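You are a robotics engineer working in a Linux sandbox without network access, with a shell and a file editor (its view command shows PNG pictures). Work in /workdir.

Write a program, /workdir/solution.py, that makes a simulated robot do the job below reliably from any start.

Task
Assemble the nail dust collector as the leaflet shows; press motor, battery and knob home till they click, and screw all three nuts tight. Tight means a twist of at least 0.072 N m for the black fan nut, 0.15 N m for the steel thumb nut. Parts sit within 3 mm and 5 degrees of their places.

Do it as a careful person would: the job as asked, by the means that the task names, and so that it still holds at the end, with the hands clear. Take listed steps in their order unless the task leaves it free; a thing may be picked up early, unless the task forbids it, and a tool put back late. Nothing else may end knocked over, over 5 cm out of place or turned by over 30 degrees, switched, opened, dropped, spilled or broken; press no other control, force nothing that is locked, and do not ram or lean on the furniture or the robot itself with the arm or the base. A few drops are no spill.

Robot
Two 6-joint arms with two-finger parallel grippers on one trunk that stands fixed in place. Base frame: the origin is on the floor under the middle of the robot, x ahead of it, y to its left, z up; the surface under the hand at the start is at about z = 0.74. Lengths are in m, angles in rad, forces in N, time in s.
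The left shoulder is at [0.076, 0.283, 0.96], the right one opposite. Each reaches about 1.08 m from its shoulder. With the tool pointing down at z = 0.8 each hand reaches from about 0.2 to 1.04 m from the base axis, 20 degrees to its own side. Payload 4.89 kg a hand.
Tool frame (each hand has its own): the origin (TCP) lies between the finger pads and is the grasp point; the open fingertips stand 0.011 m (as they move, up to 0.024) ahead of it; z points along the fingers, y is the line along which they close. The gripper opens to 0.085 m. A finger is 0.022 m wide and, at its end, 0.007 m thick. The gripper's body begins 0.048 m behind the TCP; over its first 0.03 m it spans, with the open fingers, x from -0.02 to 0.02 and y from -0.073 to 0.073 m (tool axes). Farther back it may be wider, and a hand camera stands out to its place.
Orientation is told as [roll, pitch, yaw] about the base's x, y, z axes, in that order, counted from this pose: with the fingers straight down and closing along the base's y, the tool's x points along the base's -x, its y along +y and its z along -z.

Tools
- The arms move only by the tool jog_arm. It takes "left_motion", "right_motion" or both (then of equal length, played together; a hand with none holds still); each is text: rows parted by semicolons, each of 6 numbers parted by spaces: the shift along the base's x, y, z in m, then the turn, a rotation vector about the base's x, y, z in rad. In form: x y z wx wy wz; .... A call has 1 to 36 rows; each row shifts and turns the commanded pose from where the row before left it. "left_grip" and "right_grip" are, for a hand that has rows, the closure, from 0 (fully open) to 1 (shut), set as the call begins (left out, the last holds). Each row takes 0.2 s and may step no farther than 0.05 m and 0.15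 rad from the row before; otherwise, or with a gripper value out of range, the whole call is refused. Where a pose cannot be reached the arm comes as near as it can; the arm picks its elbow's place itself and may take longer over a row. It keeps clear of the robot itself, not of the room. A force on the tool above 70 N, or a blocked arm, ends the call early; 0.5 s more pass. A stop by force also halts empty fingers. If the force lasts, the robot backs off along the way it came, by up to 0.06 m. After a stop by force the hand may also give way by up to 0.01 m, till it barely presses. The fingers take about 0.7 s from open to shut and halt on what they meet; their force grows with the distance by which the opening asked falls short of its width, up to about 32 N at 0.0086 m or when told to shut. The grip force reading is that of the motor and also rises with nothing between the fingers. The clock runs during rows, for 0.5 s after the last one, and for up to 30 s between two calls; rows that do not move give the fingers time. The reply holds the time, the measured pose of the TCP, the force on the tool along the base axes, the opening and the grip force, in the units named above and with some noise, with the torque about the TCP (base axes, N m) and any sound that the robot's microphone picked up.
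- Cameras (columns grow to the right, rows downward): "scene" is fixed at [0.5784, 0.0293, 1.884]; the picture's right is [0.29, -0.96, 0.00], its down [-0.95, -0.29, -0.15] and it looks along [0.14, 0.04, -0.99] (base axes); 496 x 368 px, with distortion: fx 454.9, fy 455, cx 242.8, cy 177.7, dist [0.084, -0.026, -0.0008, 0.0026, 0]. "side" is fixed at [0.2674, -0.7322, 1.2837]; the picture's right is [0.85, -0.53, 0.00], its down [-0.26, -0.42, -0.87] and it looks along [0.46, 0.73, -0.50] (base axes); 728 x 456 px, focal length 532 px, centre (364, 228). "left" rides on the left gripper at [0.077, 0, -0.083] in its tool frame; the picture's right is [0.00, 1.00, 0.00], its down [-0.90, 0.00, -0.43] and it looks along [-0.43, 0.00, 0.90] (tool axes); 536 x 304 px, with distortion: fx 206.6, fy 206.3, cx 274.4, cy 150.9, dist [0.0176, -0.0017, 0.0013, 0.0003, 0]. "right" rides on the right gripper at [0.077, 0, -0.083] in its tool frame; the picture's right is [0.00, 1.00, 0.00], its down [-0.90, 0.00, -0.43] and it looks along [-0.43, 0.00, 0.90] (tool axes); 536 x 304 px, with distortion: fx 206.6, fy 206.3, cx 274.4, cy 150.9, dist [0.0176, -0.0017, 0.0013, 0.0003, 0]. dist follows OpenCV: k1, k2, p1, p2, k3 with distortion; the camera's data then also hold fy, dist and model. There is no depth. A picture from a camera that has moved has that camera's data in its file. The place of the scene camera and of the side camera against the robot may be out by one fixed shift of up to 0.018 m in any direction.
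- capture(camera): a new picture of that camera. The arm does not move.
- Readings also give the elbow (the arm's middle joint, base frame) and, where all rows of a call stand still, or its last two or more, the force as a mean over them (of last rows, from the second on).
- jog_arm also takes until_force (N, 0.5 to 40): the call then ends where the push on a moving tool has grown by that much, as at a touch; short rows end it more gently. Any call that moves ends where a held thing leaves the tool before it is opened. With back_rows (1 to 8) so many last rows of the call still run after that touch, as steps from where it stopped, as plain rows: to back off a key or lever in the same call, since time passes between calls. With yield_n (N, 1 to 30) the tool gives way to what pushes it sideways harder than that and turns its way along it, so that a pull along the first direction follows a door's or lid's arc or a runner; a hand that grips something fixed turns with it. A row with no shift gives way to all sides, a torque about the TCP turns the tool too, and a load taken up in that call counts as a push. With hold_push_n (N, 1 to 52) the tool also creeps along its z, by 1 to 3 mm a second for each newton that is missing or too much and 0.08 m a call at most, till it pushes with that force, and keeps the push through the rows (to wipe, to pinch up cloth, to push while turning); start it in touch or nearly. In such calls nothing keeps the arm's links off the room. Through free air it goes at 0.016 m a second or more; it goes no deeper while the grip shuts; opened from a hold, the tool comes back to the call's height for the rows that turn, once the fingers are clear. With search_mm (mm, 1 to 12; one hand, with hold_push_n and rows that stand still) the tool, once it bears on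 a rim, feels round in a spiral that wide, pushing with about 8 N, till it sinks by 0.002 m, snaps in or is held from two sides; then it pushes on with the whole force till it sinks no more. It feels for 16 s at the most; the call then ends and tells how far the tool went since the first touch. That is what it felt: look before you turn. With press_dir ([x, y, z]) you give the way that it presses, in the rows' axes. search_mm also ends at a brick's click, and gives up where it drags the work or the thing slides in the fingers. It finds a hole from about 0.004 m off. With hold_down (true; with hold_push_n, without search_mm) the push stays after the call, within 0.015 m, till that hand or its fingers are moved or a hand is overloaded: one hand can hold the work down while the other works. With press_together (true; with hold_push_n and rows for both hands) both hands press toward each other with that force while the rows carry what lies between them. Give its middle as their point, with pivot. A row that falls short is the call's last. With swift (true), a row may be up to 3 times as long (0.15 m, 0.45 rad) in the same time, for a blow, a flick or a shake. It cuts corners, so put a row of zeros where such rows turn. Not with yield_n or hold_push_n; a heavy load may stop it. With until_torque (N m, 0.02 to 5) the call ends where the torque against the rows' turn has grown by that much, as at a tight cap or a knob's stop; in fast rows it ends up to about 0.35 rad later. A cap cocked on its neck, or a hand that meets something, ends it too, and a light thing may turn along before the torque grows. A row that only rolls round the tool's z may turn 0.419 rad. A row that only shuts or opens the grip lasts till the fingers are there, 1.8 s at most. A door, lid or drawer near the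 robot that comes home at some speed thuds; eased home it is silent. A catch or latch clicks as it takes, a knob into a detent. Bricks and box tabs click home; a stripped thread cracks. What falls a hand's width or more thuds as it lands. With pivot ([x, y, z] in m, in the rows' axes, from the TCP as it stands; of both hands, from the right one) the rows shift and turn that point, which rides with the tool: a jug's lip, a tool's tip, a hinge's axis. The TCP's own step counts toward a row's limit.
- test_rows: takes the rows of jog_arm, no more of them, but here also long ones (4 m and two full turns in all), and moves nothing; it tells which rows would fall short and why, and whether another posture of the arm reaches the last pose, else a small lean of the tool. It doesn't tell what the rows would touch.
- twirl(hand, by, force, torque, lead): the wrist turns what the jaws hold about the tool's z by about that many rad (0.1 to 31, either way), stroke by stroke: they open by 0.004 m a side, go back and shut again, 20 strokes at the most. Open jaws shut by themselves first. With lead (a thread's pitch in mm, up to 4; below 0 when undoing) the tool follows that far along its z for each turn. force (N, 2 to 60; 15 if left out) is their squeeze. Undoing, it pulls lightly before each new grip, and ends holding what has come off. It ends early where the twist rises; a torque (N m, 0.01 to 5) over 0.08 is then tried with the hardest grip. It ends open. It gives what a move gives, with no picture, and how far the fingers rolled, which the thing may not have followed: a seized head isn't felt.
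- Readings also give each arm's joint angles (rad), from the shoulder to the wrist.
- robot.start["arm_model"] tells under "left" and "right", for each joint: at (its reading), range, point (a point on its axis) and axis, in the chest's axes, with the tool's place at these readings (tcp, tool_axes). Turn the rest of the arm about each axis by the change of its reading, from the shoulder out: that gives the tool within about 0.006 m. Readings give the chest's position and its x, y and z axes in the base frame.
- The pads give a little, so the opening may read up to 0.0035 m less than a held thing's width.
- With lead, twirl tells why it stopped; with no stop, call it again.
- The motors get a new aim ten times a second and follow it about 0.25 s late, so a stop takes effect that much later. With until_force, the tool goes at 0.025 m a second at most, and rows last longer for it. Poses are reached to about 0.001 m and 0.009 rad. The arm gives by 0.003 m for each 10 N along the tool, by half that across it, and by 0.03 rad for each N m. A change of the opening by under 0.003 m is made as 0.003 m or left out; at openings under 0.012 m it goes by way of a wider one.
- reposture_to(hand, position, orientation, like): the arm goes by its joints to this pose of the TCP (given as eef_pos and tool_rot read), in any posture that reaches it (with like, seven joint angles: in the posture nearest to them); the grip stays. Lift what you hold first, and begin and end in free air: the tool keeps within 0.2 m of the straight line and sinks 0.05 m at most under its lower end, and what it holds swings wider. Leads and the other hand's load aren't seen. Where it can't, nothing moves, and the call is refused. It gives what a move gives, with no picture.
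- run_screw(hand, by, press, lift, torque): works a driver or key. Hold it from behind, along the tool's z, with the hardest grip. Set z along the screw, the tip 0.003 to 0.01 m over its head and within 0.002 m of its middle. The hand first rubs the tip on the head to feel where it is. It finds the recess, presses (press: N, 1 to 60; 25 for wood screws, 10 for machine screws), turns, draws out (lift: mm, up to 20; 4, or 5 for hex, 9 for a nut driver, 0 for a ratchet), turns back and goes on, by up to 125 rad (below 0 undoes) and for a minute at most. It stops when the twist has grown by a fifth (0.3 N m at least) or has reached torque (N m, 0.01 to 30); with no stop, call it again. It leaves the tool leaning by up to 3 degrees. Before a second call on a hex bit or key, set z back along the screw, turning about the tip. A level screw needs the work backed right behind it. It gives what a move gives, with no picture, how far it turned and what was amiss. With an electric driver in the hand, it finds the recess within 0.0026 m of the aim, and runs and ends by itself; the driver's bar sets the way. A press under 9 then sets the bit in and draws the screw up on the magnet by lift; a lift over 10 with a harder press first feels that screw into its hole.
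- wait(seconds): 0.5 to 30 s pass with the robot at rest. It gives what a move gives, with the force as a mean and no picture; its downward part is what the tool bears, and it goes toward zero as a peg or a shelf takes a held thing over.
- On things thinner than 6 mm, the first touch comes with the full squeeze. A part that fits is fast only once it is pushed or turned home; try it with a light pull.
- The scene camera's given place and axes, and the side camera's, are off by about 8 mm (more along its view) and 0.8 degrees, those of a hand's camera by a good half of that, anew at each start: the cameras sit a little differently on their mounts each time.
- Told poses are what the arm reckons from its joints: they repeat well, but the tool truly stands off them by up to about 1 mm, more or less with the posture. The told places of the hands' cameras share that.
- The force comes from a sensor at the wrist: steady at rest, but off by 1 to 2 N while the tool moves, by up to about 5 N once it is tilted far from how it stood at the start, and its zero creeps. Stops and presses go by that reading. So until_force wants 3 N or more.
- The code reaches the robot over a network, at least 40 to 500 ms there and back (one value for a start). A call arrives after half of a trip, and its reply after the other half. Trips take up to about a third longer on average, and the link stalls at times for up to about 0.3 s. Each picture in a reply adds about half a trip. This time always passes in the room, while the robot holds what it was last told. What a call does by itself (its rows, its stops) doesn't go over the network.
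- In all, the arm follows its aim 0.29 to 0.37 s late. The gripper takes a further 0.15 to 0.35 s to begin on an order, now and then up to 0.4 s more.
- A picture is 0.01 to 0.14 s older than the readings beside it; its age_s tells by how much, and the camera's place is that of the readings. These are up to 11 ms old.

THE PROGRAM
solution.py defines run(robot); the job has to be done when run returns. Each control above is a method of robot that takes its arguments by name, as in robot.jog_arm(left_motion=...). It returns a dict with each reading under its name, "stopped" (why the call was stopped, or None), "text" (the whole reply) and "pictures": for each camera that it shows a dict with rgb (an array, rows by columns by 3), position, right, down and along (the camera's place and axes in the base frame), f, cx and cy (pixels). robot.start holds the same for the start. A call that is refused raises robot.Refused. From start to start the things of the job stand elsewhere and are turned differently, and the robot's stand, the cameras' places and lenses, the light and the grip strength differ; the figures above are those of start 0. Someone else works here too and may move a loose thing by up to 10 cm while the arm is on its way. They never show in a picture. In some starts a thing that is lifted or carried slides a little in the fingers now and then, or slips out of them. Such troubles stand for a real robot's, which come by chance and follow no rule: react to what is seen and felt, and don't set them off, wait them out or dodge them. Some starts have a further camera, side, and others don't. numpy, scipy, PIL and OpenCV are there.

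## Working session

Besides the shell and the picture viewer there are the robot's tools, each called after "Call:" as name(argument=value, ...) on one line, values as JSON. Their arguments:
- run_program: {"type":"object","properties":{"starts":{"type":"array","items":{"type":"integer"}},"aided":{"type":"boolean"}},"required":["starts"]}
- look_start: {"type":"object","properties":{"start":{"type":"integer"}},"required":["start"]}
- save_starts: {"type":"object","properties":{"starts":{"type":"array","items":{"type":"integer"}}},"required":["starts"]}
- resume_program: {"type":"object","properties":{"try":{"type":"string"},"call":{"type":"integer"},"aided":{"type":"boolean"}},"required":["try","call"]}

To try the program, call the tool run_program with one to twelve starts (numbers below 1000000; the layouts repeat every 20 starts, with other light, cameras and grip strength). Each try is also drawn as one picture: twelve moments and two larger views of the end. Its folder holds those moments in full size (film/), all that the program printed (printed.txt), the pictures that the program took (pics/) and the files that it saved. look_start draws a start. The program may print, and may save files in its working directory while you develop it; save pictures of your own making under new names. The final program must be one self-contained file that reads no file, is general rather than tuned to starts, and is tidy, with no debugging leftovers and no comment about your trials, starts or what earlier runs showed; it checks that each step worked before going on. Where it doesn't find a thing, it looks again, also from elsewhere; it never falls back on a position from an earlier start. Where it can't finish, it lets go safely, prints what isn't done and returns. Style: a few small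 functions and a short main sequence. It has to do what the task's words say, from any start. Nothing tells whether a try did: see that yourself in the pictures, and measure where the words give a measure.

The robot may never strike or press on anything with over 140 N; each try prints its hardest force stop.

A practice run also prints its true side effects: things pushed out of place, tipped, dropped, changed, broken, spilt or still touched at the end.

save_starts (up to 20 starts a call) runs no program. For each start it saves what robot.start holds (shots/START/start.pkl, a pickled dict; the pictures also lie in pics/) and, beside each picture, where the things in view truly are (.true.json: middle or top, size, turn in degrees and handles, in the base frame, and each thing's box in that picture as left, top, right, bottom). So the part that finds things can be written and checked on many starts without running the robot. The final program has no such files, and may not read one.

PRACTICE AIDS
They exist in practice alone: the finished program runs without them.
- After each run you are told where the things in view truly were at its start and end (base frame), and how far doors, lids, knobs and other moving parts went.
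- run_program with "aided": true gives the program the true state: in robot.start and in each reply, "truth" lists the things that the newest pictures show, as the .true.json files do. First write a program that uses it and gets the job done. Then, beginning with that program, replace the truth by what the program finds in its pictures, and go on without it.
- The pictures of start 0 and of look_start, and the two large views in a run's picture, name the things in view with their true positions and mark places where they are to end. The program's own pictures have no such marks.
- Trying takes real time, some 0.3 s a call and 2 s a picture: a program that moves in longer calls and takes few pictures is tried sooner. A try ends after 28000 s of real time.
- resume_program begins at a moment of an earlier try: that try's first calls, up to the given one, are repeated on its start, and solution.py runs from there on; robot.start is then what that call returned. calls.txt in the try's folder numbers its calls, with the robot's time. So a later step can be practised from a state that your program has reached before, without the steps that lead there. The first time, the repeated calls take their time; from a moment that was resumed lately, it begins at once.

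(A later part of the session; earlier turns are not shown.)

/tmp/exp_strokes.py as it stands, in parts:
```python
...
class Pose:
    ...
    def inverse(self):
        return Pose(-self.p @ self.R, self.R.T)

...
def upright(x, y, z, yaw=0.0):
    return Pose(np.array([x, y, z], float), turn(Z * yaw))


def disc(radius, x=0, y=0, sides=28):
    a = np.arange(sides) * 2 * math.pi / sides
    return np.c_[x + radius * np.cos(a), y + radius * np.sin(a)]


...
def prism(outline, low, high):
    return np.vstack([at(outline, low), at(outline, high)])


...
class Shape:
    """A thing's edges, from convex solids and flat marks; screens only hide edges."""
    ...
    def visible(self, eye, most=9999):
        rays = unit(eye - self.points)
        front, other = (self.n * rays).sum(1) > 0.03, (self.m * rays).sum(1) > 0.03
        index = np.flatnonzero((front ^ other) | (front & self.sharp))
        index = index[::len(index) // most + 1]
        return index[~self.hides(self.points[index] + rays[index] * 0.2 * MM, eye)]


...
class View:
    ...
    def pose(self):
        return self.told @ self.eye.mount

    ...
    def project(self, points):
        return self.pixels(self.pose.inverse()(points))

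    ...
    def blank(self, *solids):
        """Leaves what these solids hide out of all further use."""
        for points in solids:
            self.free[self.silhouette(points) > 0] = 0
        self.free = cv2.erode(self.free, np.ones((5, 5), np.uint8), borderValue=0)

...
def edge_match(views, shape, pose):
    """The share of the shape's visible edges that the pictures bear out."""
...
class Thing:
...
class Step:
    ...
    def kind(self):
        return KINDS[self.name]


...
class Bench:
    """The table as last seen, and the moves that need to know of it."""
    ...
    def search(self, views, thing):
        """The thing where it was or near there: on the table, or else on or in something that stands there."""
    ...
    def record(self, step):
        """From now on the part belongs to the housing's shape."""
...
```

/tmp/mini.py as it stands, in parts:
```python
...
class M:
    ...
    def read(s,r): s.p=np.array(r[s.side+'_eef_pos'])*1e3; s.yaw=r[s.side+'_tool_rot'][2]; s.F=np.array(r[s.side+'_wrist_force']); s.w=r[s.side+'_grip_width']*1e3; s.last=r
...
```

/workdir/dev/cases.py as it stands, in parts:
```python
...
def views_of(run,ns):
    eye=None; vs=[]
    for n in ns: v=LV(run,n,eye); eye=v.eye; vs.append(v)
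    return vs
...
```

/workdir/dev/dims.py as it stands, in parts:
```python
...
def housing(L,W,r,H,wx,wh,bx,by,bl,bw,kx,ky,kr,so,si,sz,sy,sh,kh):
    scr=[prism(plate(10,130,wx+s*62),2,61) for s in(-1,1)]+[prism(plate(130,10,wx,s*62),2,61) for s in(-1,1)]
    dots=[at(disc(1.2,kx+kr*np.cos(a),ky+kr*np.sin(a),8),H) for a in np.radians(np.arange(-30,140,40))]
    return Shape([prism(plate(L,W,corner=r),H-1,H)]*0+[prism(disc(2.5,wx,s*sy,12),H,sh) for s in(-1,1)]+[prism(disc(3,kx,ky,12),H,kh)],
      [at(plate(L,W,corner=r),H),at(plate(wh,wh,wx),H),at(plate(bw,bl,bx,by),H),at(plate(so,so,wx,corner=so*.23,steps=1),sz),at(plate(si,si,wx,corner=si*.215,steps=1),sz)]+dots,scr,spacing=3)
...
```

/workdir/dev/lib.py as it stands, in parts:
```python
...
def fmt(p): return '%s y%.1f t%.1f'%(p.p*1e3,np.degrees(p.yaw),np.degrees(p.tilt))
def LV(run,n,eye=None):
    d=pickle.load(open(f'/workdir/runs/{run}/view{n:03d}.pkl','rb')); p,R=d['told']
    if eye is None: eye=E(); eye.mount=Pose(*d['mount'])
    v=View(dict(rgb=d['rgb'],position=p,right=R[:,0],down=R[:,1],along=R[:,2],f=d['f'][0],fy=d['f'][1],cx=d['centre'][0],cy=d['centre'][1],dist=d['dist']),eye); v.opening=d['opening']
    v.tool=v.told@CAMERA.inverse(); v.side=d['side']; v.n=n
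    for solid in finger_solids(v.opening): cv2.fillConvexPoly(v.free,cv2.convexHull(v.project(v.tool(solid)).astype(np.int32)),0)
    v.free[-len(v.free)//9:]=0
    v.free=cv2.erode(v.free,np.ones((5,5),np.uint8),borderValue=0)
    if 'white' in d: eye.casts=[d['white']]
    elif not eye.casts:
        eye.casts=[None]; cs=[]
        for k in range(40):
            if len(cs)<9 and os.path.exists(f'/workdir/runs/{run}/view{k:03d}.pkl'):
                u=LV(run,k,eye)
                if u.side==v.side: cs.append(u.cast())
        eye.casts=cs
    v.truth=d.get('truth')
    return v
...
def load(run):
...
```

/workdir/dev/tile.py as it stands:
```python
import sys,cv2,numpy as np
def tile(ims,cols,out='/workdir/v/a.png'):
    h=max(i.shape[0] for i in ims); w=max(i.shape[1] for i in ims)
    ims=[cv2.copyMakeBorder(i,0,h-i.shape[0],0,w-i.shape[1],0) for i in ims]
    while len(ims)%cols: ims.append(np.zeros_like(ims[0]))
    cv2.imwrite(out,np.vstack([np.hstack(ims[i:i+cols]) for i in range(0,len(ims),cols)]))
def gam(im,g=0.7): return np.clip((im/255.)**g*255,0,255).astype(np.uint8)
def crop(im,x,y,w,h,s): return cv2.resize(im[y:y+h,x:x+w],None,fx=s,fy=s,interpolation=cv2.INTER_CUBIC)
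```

Call:
resume_program(try="022_start63", call=211, aided=true)

```text
start 63: the program ran to its end; ended at 556 s after 83 calls; force stops 0; side effects: none; picture: runs/024_start63/film.png
truly, at the start (base frame, m): dust collector housing middle [0.66, 0.077, 0.79], turned -84.0 degrees; fan impeller middle [0.735, 0.314, 0.761], turned -90.0 degrees; pleated filter middle [0.764, 0.461, 0.76], turned -70.0 degrees; copper grille middle [0.713, -0.15, 0.764], turned -90.0 degrees; wrist pad middle [0.742, -0.306, 0.762], turned 96.0 degrees; fan motor middle [0.593, 0.267, 0.77], turned 100.0 degrees; black fan nut middle [0.613, 0.434, 0.755], turned -179.0 degrees; steel thumb nut middle [0.59, -0.158, 0.754], turned 176.0 degrees; steel thumb nut middle [0.47, -0.229, 0.747], turned 97.0 degrees; battery pack middle [0.52, -0.169, 0.767], turned -64.0 degrees; speed knob middle [0.601, 0.517, 0.754], turned 39.0 degrees; left dust collector parts board middle [0.673, 0.382, 0.744], turned -90.0 degrees; right dust collector parts board middle [0.673, -0.202, 0.744], turned -90.0 degrees
truly, at the end (base frame, m): dust collector housing middle [0.659, 0.08, 0.79], turned -84.0 degrees; fan impeller middle [0.654, 0.121, 0.769], turned -83.0 degrees; pleated filter middle [0.764, 0.461, 0.76], turned -70.0 degrees; copper grille middle [0.713, -0.15, 0.764], turned -90.0 degrees; wrist pad middle [0.742, -0.306, 0.762], turned 96.0 degrees; black fan nut middle [0.655, 0.121, 0.789], turned -72.0 degrees; steel thumb nut middle [0.59, -0.158, 0.754], turned 176.0 degrees; steel thumb nut middle [0.47, -0.229, 0.747], turned 97.0 degrees; battery pack middle [0.52, -0.169, 0.767], turned -64.0 degrees; speed knob middle [0.601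, 0.517, 0.754], turned 39.0 degrees; dust collector leaflet middle [0.913, 0.09, 0.873], turned -90.0 degrees; left dust collector parts board middle [0.673, 0.382, 0.744], turned -90.0 degrees; right dust collector parts board middle [0.673, -0.202, 0.744], turned -90.0 degrees
open [654.  120.3 811.3] yaw 2.35 [-0.9  0.6  0.8] w 34.6  
shut [654.2 119.9 795.7] yaw 2.35 [0.  0.4 0.6] w 25.9  
hub push 10 [654.3 119.9 795.7] yaw 2.35 [-2.7  1.3  9.6] w 25.9  
hub push 15 [654.3 119.9 795.7] yaw 2.35 [-4.1  2.  14. ] w 25.9  
hub push 20 [654.4 119.9 795.7] yaw 2.35 [-5.8  2.6 20.9] w 25.9 snap 
open [654.4 120.2 794.5] yaw 2.35 [-0.3  0.5  1.6] w 34.6  
    [('fan impeller', [0.655, 0.12, 0.769], 0), ('black fan nut', [0.655, 0.12, 0.792], 0)]
shut [653.7 120.8 812.3] yaw 2.35 [-1.8 -1.9  0.5] w 19.5  
pull [653.7 120.8 812.3] yaw 2.35 [-2.1 -1.9  0.5] w 19.5  
pull [653.6 120.7 812.3] yaw 2.35 [-0.7 -0.7 -2.8] w 19.5  
pull [653.6 120.7 812.3] yaw 2.35 [-0.2 -0.6 -5.7] w 19.5  
pull [653.8 120.5 813.5] yaw 2.35 [ 0.3 -0.8 -6.4] w 19.5  
pull [654.1 120.3 814.3] yaw 2.35 [-0.2 -0.9 -7.2] w 19.5  
pull [653.9 121.3 815. ] yaw 2.35 [ 0.4 -0.5 -6.9] w 19.5  
pull [654.  121.1 816.2] yaw 2.35 [-0.2 -1.2 -7.4] w 19.5  
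pull [653.6 120.8 819. ] yaw 2.35 [-0.9  0.3 -0.9] w 19.5 pop 
open [653.5 120.8 819. ] yaw 2.35 [-1.3  0.7  0.1] w 28.5  
    [('fan impeller', [0.655, 0.122, 0.77], 0), ('black fan nut', [0.655, 0.122, 0.793], 0)]
stroke [655.  121.1 809.9] yaw -2.35 [0.3 4.  7.2] w 19.5  
stroke [654.4 121.  810.1] yaw -2.35 [-0.3  1.4  8.6] w 19.5  
stroke [655.1 121.6 809.7] yaw -2.35 [-1.   3.9  7.7] w 19.5  
stroke [654.4 120.8 810.1] yaw -2.34 [-0.6  1.   8. ] w 19.5  
stroke [654.9 121.4 809.7] yaw -2.34 [-0.8  3.   8.7] w 19.5  
stroke [654.2 120.8 811.4] yaw 2.12 [ 0.4 -0.2  0.7] w 19.5  d pose is now the measured one
open [654.4 121.1 811.3] yaw 2.05 [-0.2 -0.2 -0.5] w 33.6  
    [('fan impeller', [0.654, 0.121, 0.77], 0), ('black fan nut', [0.655, 0.121, 0.79], 0)]
shut [654.5 120.3 797.2] yaw 2.05 [0.5 0.2 0.3] w 25.6  
hub push 10 [654.7 120.3 796.9] yaw 2.05 [-2.5  1.3 11.1] w 25.6  
hub push 15 [654.6 120.2 796.8] yaw 2.05 [-1.5  1.9 14.5] w 25.6  
hub push 20 [655.  120.2 795.3] yaw 2.05 [-5.4  2.3 21. ] w 25.6 snap 
open [655.  120.2 795.3] yaw 2.05 [-0.3  0.3  0.2] w 34.9  
    [('fan impeller', [0.654, 0.121, 0.769], 0), ('black fan nut', [0.655, 0.121, 0.789], 0)]
```

```bash
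cd /workdir && grep -B4 -A4 "housing is not where" runs/022_start68/log.txt runs/022_start71/log.txt | cut -d- -f2- | cut -c1-210; grep -B3 -A4 "was missed" runs/022_start72/log.txt | cut -c1-200;  grep -A22 "slipped out" runs/022_start64/log.txt | cut -c1-200
```

```text
78@141     l {'until_force': 6} [539.6 329.1 778.7] yaw -0.39 F [ 0.  -0.3  0.2] T [ 3. -1.  0.] w 54.5 ff 0  
80@144 take -> w 38.0 held [  0.5   0.  -30.8] y90.0 t0.0 v31 cpu0
84@152 check_load v32 was 0.20 slid 0.28 dz -0.8 free 0.44 d [-3.7 -0.2  3.4] t5.0
84@152 refit_housing -> False [625.1 -13.2 740. ] y-87.3 t0.0 ['0.15', '0.67', '0.53', '0.63', '0.65'] v32 cpu1
runs/022_start68/log.txt:84@152 TROUBLE the housing is not where it was
85@154 set_down left
85@154 free_spot -> [416.8  -3.2 740. ] v32 cpu0
88@163     l {'until_force': 4} [416.1  -3.4 773.3] yaw 0.00 F [0.1 0.3 0.4] T [-4. -3.  1.] w 38.0 ff 35  r13 touch
97@180 refit_housing -> True [625.6 -11.8 740. ] y-87.2 t0.0 ['0.72', '0.79'] v34 cpu0
-
140@260     l {'until_force': 6} [580.5 243.9 774.8] yaw 0.04 F [-0.1  0.8  0.8] T [-9. -1.  1.] w 36.0 ff 0  
142@263 take -> w 19.7 held [  0.3   0.  -26.7] y0.0 t0.0 v45 cpu0
146@270 check_load v46 was 0.13 slid 0.35 dz 1.8 free 0.48 d [-1.  -0.4 -0.1] t7.1
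146@270 refit_housing -> False [601.4 -29.7 740. ] y-87.9 t0.0 ['0.22', '0.61', '0.72'] v46 cpu0
runs/022_start71/log.txt:146@270 TROUBLE the housing is not where it was
147@272 set_down left
147@272 free_spot -> [391.1   0.3 740. ] v46 cpu0
150@282     l {'until_force': 4} [391.6  -0.3 766.6] yaw -0.00 F [-1.   0.7  1.2] T [ -8. -14.   0.] w 19.7 ff 29  r12 touch
158@295 refit_housing -> True [601.6 -29.9 740. ] y-87.8 t0.0 ['0.62', '0.72'] v48 cpu0
-
173@319     l {'until_force': 6} [391.8  -0.3 766.8] yaw -0.01 F [0.5 0.4 0.3] T [-4.  6.  1.] w 36.0 ff 0  
175@322 take -> w 19.7 held [ -0.1   0.  -26.8] y0.0 t0.0 v52 cpu0
179@329 check_load v53 was 0.17 slid 0.21 dz 0.4 free 0.48 d [-1.3  0.7 -1.5] t5.5
179@329 refit_housing -> False [601.6 -29.9 740. ] y-87.8 t0.0 ['0.13', '0.62', '0.72'] v53 cpu0
runs/022_start71/log.txt:179@329 TROUBLE the housing is not where it was
180@331 set_down left
180@331 free_spot -> [391.3   0.1 740. ] v53 cpu0
182@338     l {} [391.8  -0.7 790.8] yaw 0.00 F [-0.1 -0.1  0.3] T [ 5. -3. -2.] w 0.0 ff 23  r21 the held thing left the tool; the commanded pose is now the measured one
183@340 TROUBLE the fan_nut slipped out fan_nut [391.5  -0.8 754. ] y0.1 t0.3 s0.00
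105@205 inspect -> left impeller [735.  263.5 748. ] y45.7 t0.0 s0.61 v37 cpu2
105@205 best_grasp -> price 0 sq 1 wall 196 str 584 [735.  263.5 785.7] head 0.01 tilt 0.00 w26 o42 room {} v37 cpu0
110@214     l {'until_force': 6} [735.6 263.2 786.1] yaw 0.01 F [-0.1  0.2  0.8] T [-3.  0.  0.] w 42.4 ff 0  
113@219 TROUBLE the impeller was missed
120@231 refit_housing -> True [669.6  33.  740. ] y-83.8 t0.0 ['0.56', '0.71'] v40 cpu0
127@246 search -> impeller [644.8 272.9 748. ] y-0.7 t0.0 s0.61 v43 cpu2
135@262 search -> impeller [644.9 273.  748. ] y-0.5 t0.0 s0.63 v46 cpu0
135@262 inspect -> left impeller [644.9 273.  748. ] y-0.5 t0.0 s0.63 v46 cpu2
145@246 TROUBLE the fan_nut slipped out fan_nut [593.4 120.5 852.4] y75.4 t0.3 s0.00
151@253 refit_housing -> True [598.7  -5.5 740. ] y-88.6 t0.0 ['0.67', '0.84'] v47 cpu0
159@264 search -> fan_nut [593.5 147.  750.8] y-89.2 t86.1 s0.56 v50 cpu3
159@264 inspect -> left fan_nut [593.5 147.  750.8] y-89.2 t86.1 s0.56 v50 cpu3
159@264 best_grasp -> price 82 sq 0 wall 286 str 508 [593.4 140.7 772.4] head 1.55 tilt 0.15 w19 o35 room {'housing': 7.8, 'board': 3.0} v50 cpu1
162@274 TROUBLE the fan_nut is not where it was
169@285 refit_housing -> True [598.5  -5.4 740. ] y-88.7 t0.0 ['0.71', '0.84'] v53 cpu0
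177@297 search -> fan_nut [611.8 -37.9 839.9] y172.6 t82.3 s0.52 v56 cpu4
183@311 search -> fan_nut [538.5  83.3 750.5] y2.1 t97.1 s0.64 v59 cpu1
189@321 search -> fan_nut [538.2  83.2 751. ] y0.2 t89.3 s0.55 v62 cpu4
189@321 inspect -> left fan_nut [538.2  83.2 751. ] y0.2 t89.3 s0.55 v62 cpu8
189@321 best_grasp -> price 733 sq 0 wall 305 str 535 [547.3  83.5 775.1] head 0.03 tilt 0.25 w19 o27 room {'housing': -4.7} v62 cpu1
192@332 TROUBLE the fan_nut is not where it was
199@342 refit_housing -> True [598.3  -5.6 740. ] y-88.7 t0.0 ['0.67', '0.85'] v65 cpu0
207@354 search -> fan_nut [537.8  83.5 746.9] y0.1 t96.2 s0.52 v68 cpu4
207@354 inspect -> left fan_nut [537.8  83.5 746.9] y0.1 t96.2 s0.52 v68 cpu4
207@354 best_grasp -> price 797 sq 0 wall 304 str 489 [546.   83.6 770. ] head 0.01 tilt 0.05 w19 o35 room {'housing': -5.0} v68 cpu2
210@363 TROUBLE the fan_nut is not where it was
238@398 take_stock -> leaflet [780.2 -26.1 740. ] y-89.9 t0.0 s0.50
      board [ 621.7 -301.9  740. ] y90.0 t0.0 s0.64
      board [622.7 281.3 740. ] y-0.0 t0.0 s0.66
      grille [ 662.1 -250.4  748. ] y90.0 t0.0 s0.71
      filter [760.6 369.9 748.1] y40.5 t4.6 s0.72
```

```bash
cd /workdir && export OMP_NUM_THREADS=1 OPENBLAS_NUM_THREADS=1; grep -h "calibrate" runs/0{18,19,22}_start{68,71}/log.txt | cut -c1-170; cat > /tmp/v.py <<'E'
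from lib import *
from cases import views_of
ims=[]
for run,n,H in (('022_start68',32,upright(.6251,-.0132,TABLE,np.radians(-87.3))),('022_start71',53,upright(.6016,-.0299,TABLE,np.radians(-87.8)))):
    d=pickle.load(open(f'/workdir/runs/{run}/view{n:03d}.pkl','rb')); v=views_of(run,[n])[0]; L=v.tool@Pose(*d['load'][1:]); S=KINDS[d['load'][0]].shape
    v.blank(L(S.corners)); P=fit([v],HOUSING,H,RESTING,(7,5,4,3,2,2)); Q=fit([v],HOUSING,H,FREELY,(7,5,4,3,2,2))
    print(run,fmt(P),'%.2f'%edge_match([v],HOUSING,P),fmt(Q),'%.2f'%edge_match([v],HOUSING,Q),[t['centre'] for t in d['truth'] if 'housing' in t['name']])
    im=cv2.resize(gam(v.rgb[:,:,::-1]),None,fx=2,fy=2,interpolation=cv2.INTER_CUBIC)
    for sh,po in ((HOUSING,H),(S,L)):
        for p in v.project(po(sh.points[sh.visible(po.inverse()(v.pose.p))])): cv2.circle(im,tuple(((p*2+.5)*16).astype(int).tolist()),12,(0,0,255),-1,cv2.LINE_AA,4)
    ims.append(im)
cv2.imwrite('/workdir/v/a.png',np.vstack(ims))
E
./py /tmp/v.py
```

```text
21@32 calibrate -> True [625.7 -11.6 740. ] y-87.2 t0.0 m0.67 mount [4.6 0.  2.2] [-2.9  6.9  3.3] v8 cpu0
48@69 calibrate -> True [625.2 -13.1 740. ] y-87.4 t0.0 m0.64 mount [-1.  -0.   1.4] [-6.8 -8.4 -2.8] v20 cpu0
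21@35 calibrate -> True [600.8 -30.6 740. ] y-88.1 t0.0 m0.69 mount [ 0.  -1.3  6.1] [-7.4 -6.   7. ] v8 cpu0
48@75 calibrate -> True [601.5 -29.7 740. ] y-87.8 t0.0 m0.57 mount [2.7 5.  9.6] [ 4.7  4.4 -5.1] v20 cpu0
21@34 calibrate -> True [625.6 -11.6 740. ] y-87.2 t0.0 m0.65 mount [4.5 0.  2.3] [-2.7  7.4  3.4] v8 cpu0
48@71 calibrate -> True [625.1 -13.2 740. ] y-87.3 t0.0 m0.64 mount [-1.1  0.   1.5] [-7.1 -8.1 -4.9] v20 cpu0
21@37 calibrate -> True [600.8 -30.7 740. ] y-87.9 t0.0 m0.70 mount [ 0.3 -1.2  6.2] [-6.7 -6.9  3.6] v8 cpu0
48@76 calibrate -> True [601.5 -29.6 740. ] y-87.8 t0.0 m0.58 mount [3.  5.  9.5] [ 4.5  3.7 -5.8] v20 cpu0
21@34 calibrate -> True [625.7 -11.6 740. ] y-87.2 t0.0 m0.68 mount [ 4.6 -0.1  2.2] [-3.6  7.1  2.7] v8 cpu0
48@72 calibrate -> True [625.1 -13.2 740. ] y-87.3 t0.0 m0.63 mount [-1.1  0.2  1.1] [-6.5 -7.9 -4.3] v20 cpu0
21@37 calibrate -> True [600.8 -30.9 740. ] y-87.9 t0.0 m0.71 mount [-0.4 -1.3  6.1] [-7.4 -3.9  4.2] v8 cpu0
48@77 calibrate -> True [601.4 -29.5 740. ] y-87.8 t0.0 m0.58 mount [3.2 5.  9.6] [ 4.7  3.1 -5.6] v20 cpu0
022_start68 [626.  -12.7 739.7] y-87.3 t0.1 0.61 [626.3 -12.6 739.8] y-87.3 t0.4 0.63 [[0.625, -0.013, 0.79]]
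022_start71 [600.9 -30.8 740.1] y-87.9 t0.0 0.37 [600.7 -30.3 740.2] y-87.8 t0.5 0.39 [[0.6, -0.03, 0.79]]
```

View /workdir/v/a.png

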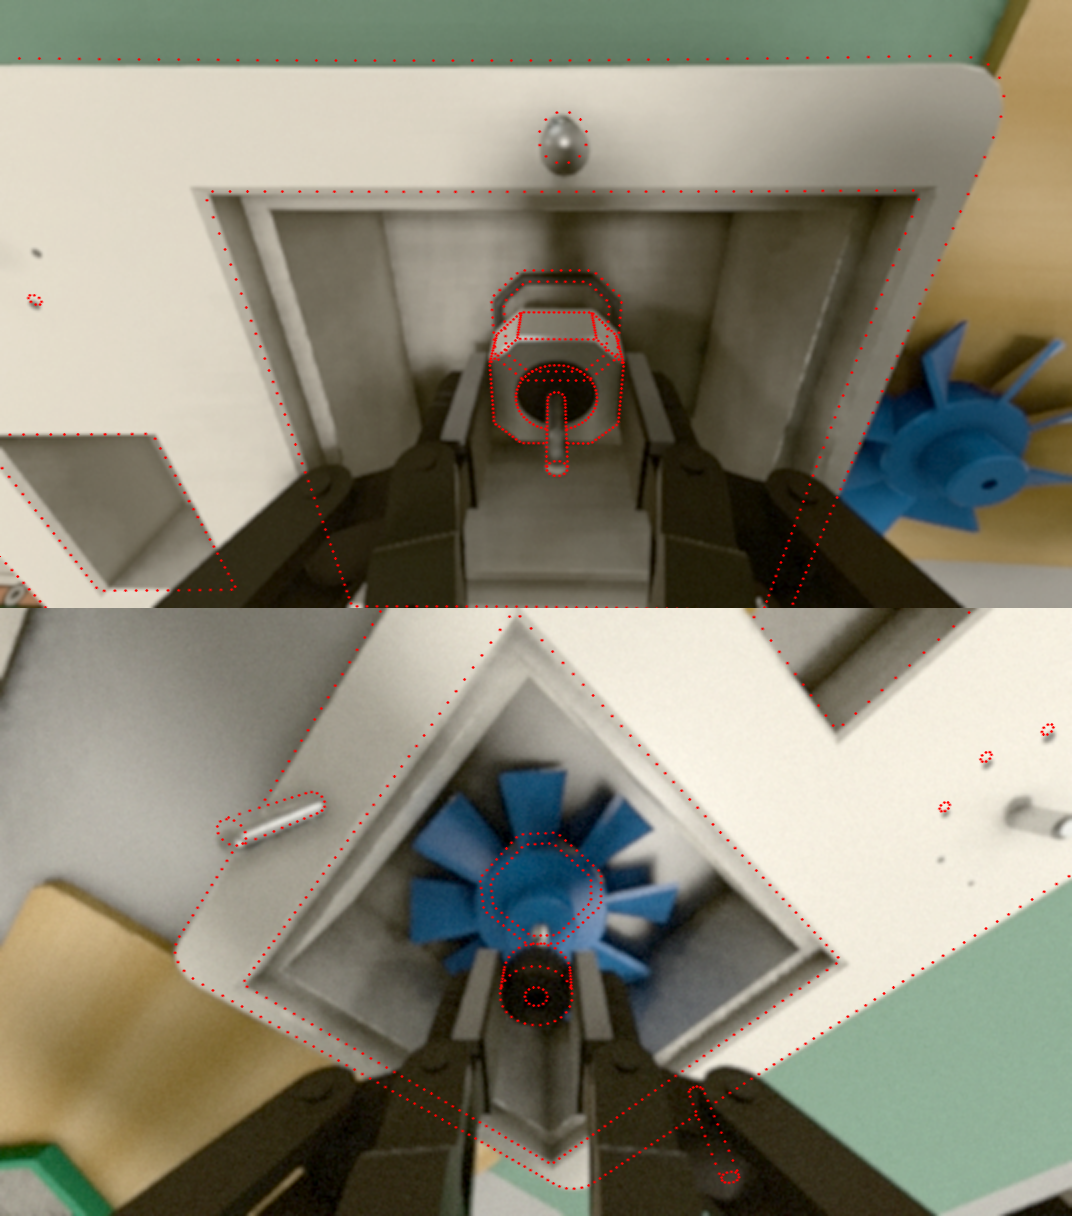

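```bash
cd /workdir && export OMP_NUM_THREADS=1 OPENBLAS_NUM_THREADS=1; cat > /tmp/b3.py <<'E'
from lib import *
from cases import views_of
import re
class R: pass
r=R(); r.start=pickle.load(open('/workdir/shots/0/start.pkl','rb'))
rows=[]
for run in sorted(glob.glob('/workdir/runs/019_*')):
    t=open(run+'/log.txt').read(); p=t.split('=========== fan_nut')[1].split('BEGIN')[0]; run=os.path.basename(run)
    P=np.array([(*np.array(m.group(1).split(),float),*np.array(m.group(2).split(),float),float(m.group(3)),float(m.group(4))) for m in re.finditer(r'PROBE \[(.*?)\] \[(.*?)\] h (\S+) (\S+) F',t)])
    hit=P[:,5]<6.5; c=(P[hit,:2].mean(0)+P[hit,2:4].mean(0))/2
    n=int(re.findall(r'check_load v(\d+)',p)[-1]); d=pickle.load(open(f'/workdir/runs/{run}/view{n:03d}.pkl','rb'))
    m=re.findall(r'refit_housing -> True \[(.*?)\] y(\S+)',p)[-1]; H=upright(*np.array(m[0].split(),float)*MM,np.radians(float(m[1])))
    b=Bench(r); b.housing=Thing(KINDS['housing'],H); b.record(STEPS[0]); b.record(STEPS[1]); S=b.housing.kind.shape
    v=views_of(run,[n])[0]; L=v.tool@Pose(*d['load'][1:]); N=KINDS['fan_nut'].shape
    nut=fit([v],N,L,[3*MM,3*MM,.1*MM,.003,.003,.003],(4,3,2,2))
    v.blank(L(N.corners)); W=np.r_[WELL,45]*MM
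    A=fit([v],S,H,RESTING,(7,5,4,3,2,2)); B=fit([v],S,H,[5*MM,5*MM,2*MM,.01,.01,.2],(7,5,4,3,2,2))
    hub=Shape([prism(disc(12.6),11,25.5),prism(disc(26),0,11)],spacing=1); C=fit([v],hub,H@upright(*np.r_[WELL,16.5]*MM),[3*MM,3*MM,.1*MM,.003,.003,.003],(4,3,2,2))
    row=np.r_[c,(A(W)-H(W))[:2]*1e3,(B(W)-H(W))[:2]*1e3,(C.p-H(W))[:2]*1e3,(nut.p-L.p)[:2]*1e3]; rows.append(row)
    print(run[-2:],'centre',row[:2],'single',row[2:4],'single free',row[4:6],'hub',row[6:8],'nut',row[8:],'m %.2f'%edge_match([v],S,A))
a=np.array(rows); np.set_printoptions(precision=2)
for name,e in (('joint',0*a[:,:2]),('single',a[:,2:4]),('free',a[:,4:6]),('hub',a[:,6:8]),('single-nut',a[:,2:4]-a[:,8:]),('free-nut',a[:,4:6]-a[:,8:]),('hub-nut',a[:,6:8]-a[:,8:]),('half',a[:,2:4]/2)):
    d=a[:,:2]-e; print(name,'bias',d.mean(0),'sd',d.std(0))
E
./py /tmp/b3.py
```

```text
63 centre [-0.3  1. ] single [-0.7  0. ] single free [-0.8  0. ] hub [-0.2  0.6] nut [-0.8  0.2] m 0.59
64 centre [0.2 0.4] single [0.1 0.3] single free [0.  0.2] hub [ 0.1 -0.3] nut [-0.2  0.2] m 0.64
65 centre [-0.5  0.8] single [-0.   0.2] single free [-0.1  0.3] hub [ 0.8 -0.2] nut [-0.5  0.4] m 0.46
66 centre [0.2 0.3] single [-0.1  0.1] single free [-0.2  0.1] hub [-0.2  0.4] nut [-0.4  0.4] m 0.54
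67 centre [-1.   1.2] single [0.  0.5] single free [0.  0.5] hub [ 0.3 -0.3] nut [-0.   0.2] m 0.51
68 centre [0.1 0.4] single [-0.1 -0. ] single free [-0.1  0. ] hub [-0.2 -0.2] nut [-0.3 -0.2] m 0.43
69 centre [-0.3  0.3] single [-0.1 -0. ] single free [-0. -0.] hub [ 0.6 -0.1] nut [-0.4  0.1] m 0.65
70 centre [-0.4  0.9] single [ 0. -0.] single free [ 0.  -0.1] hub [ 0.8 -0.1] nut [-1.2  0.2] m 0.54
71 centre [-0.6  0. ] single [-0.2 -0.5] single free [-0.3 -0.4] hub [0.1 0.4] nut [-1.2  0.7] m 0.40
72 centre [-0.   0.8] single [-0.   0.3] single free [-0.   0.2] hub [ 0.5 -0.5] nut [-0.9  0.5] m 0.47
73 centre [-0.1  0.6] single [-0.2  0.2] single free [-0.3  0.1] hub [ 0.3 -0.1] nut [-0.7  0.4] m 0.61
74 centre [-0.2  0.5] single [-0.1  0. ] single free [-0.  0.] hub [0.1 0.2] nut [-0.7  0.4] m 0.56
joint bias [-0.25  0.61] sd [0.34 0.33]
single bias [-0.12  0.53] sd [0.39 0.24]
free bias [-0.1   0.53] sd [0.41 0.24]
hub bias [-0.5   0.63] sd [0.58 0.54]
single-nut bias [-0.72  0.83] sd [0.51 0.3 ]
free-nut bias [-0.71  0.83] sd [0.52 0.3 ]
hub-nut bias [-1.1   0.93] sd [0.74 0.52]
half bias [-0.18  0.57] sd [0.35 0.26]
```

```bash
cd /workdir && cat > /tmp/h.py <<'E'
import re,glob,numpy as np
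two=[];one=[];mv=[]
for run in sorted(glob.glob('/workdir/runs/01[5-9]_*')+glob.glob('/workdir/runs/022_*')):
    t=open(run+'/log.txt').read(); k=-1; P=[]
    for l in t.split('\n'):
        k+='install ===' in l
        m=re.search(r"refit_housing -> (\w+) \[(.*?)\] y(\S+) t\S+ (\[.*\])",l)
        if m:
            ms=[float(x) for x in eval(m.group(4))]; P.append(np.array(m.group(2).split(),float))
            if run.endswith('018_start68') and k>=5: continue
            (two if len(ms)==2 else one).append((np.mean(ms) if len(ms)==2 else ms[0],min(ms),run[-11:],k,m.group(1)))
    if P: mv.append((round(np.linalg.norm(P[-1]-P[0]),1),run[-11:]))
print(len(two),sorted(two)[:14]); print(len(one),sorted(one)[:14]); print(sorted(mv)[-6:])
E
python3 /tmp/h.py
```

```text
691 [(np.float64(0.09), 0.07, '017_start30', 0, 'False'), (np.float64(0.32), 0.19, '016_start57', 4, 'False'), (np.float64(0.325), 0.28, '017_start30', 4, 'True'), (np.float64(0.345), 0.3, '018_start67', 4, 'True'), (np.float64(0.36), 0.36, '016_start57', 4, 'False'), (np.float64(0.37), 0.35, '017_start30', 3, 'True'), (np.float64(0.38), 0.36, '017_start30', 4, 'True'), (np.float64(0.385), 0.37, '017_start30', 3, 'True'), (np.float64(0.39), 0.26, '015_start55', 4, 'True'), (np.float64(0.395), 0.38, '017_start30', 4, 'True'), (np.float64(0.4), 0.4, '015_start43', 7, 'True'), (np.float64(0.405), 0.28, '016_start57', 4, 'True'), (np.float64(0.405), 0.39, '015_start43', 8, 'True'), (np.float64(0.405), 0.39, '015_start45', 9, 'True')]
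359 [(0.13, 0.13, '015_start60', 0, 'True'), (0.13, 0.13, '015_start60', 0, 'True'), (0.13, 0.13, '022_start71', 2, 'False'), (0.15, 0.15, '015_start60', 0, 'True'), (0.15, 0.15, '022_start68', 0, 'False'), (0.18, 0.18, '015_start45', 0, 'True'), (0.19, 0.19, '015_start43', 2, 'True'), (0.19, 0.19, '019_start71', 2, 'False'), (0.2, 0.2, '015_start60', 0, 'True'), (0.21, 0.21, '015_start60', 0, 'True'), (0.22, 0.22, '022_start71', 2, 'False'), (0.23, 0.23, '015_start43', 0, 'True'), (0.24, 0.24, '015_start60', 0, 'True'), (0.24, 0.24, '016_start60', 0, 'True')]
[(np.float64(3.3), '018_start64'), (np.float64(3.6), '016_start60'), (np.float64(6.8), '017_start26'), (np.float64(7.4), '018_start68'), (np.float64(8.6), '015_start60'), (np.float64(36.2), '017_start30')]
```

```bash
cd /workdir && grep -E "refit_housing|find_housing|install|TROUBLE|draw_near|stopped|over 70" runs/017_start30/log.txt | head -24 | cut -c1-170; grep -E "refit_housing|find_housing|install|TROUBLE" runs/016_start57/log.txt | sed -n 14,24p | cut -c1-170
```

```text
8@11 find_housing -> housing [629.2 -16.1 740. ] y-92.8 t0.0 s0.77 v2 cpu4
63@90 draw_near -> [628.5 -18.3 740. ] y-92.6 t0.0 v27 cpu0
63@90 install =========== motor
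84@138 TROUBLE the motor was dropped motor [603.6 166.4 810.4] y15.1 t0.3 s0.00
91@148 refit_housing -> True [628.6 -18.3 740. ] y-92.7 t0.0 ['0.67', '0.83'] v33 cpu0
114@200 TROUBLE the motor can't be reached: the fingers met something
121@212 refit_housing -> True [627.9 -18.8 740. ] y-93.5 t0.0 ['0.42', '0.51'] v42 cpu0
134@247 TROUBLE the motor can't be reached: the fingers met something
141@257 refit_housing -> True [627.9 -18.4 740. ] y-93.5 t0.0 ['0.44', '0.53'] v48 cpu0
152@293 TROUBLE the motor can't be reached: the fingers met something
185@360 refit_housing -> False [627.9 -18.4 740. ] y-93.5 t0.0 ['0.07', '0.11'] v66 cpu0
191@370 find_housing -> housing [625.3  12.9 740. ] y-99.4 t0.0 s0.88 v69 cpu4
195@382 refit_housing -> True [625.5  12.8 740. ] y-99.4 t0.0 ['0.70', '0.81'] v71 cpu0
208@436 TROUBLE the motor can't be reached: the fingers met something
215@449 refit_housing -> True [624.8  13.  740. ] y-99.9 t0.0 ['0.43', '0.48'] v77 cpu0
228@504 TROUBLE the motor can't be reached: the fingers met something
235@516 refit_housing -> True [625.3  15.1 740. ] y-100.5 t0.0 ['0.44', '0.48'] v83 cpu0
243@550 TROUBLE giving up
244@552 install =========== impeller
249@560 refit_housing -> True [625.4  15.3 740. ] y-100.5 t0.0 ['0.42', '0.48'] v88 cpu0
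268@600 TROUBLE the impeller was dropped impeller [578.3 208.1 836.7] y26.7 t0.0 s0.00
274@610 refit_housing -> True [625.5  15.1 740. ] y-100.6 t0.0 ['0.40', '0.47'] v94 cpu0
295@651 refit_housing -> True [625.6  15.2 740. ] y-100.5 t0.0 ['0.42', '0.37', '0.47'] v99 cpu0
305@678 refit_housing -> True [625.2  15.1 740. ] y-100.5 t0.0 ['0.41', '0.49'] v101 cpu0
252@437 install =========== filter
282@486 refit_housing -> True [823.1  29.8 740. ] y-80.2 t0.0 ['0.61', '0.45'] v66 cpu0
282@486 install =========== grille
287@498 refit_housing -> True [823.7  30.  740. ] y-80.1 t0.0 ['0.62', '0.75'] v68 cpu0
316@552 refit_housing -> True [823.4  29.8 740. ] y-80.2 t0.0 ['0.69', '0.57'] v74 cpu0
346@604 refit_housing -> False [823.4  29.8 740. ] y-80.2 t0.0 ['0.45', '0.19'] v81 cpu0
352@612 find_housing -> housing [824.4  30.1 740. ] y-81.0 t0.0 s0.58 v84 cpu5
356@622 refit_housing -> False [824.4  30.1 740. ] y-81.0 t0.0 ['0.36', '0.36'] v86 cpu0
362@629 find_housing -> housing [824.1  30.  740. ] y-81.0 t0.0 s0.60 v89 cpu4
366@639 refit_housing -> True [823.8  29.9 740. ] y-80.5 t0.0 ['0.53', '0.28'] v91 cpu0
366@639 install =========== thumb_nut
```

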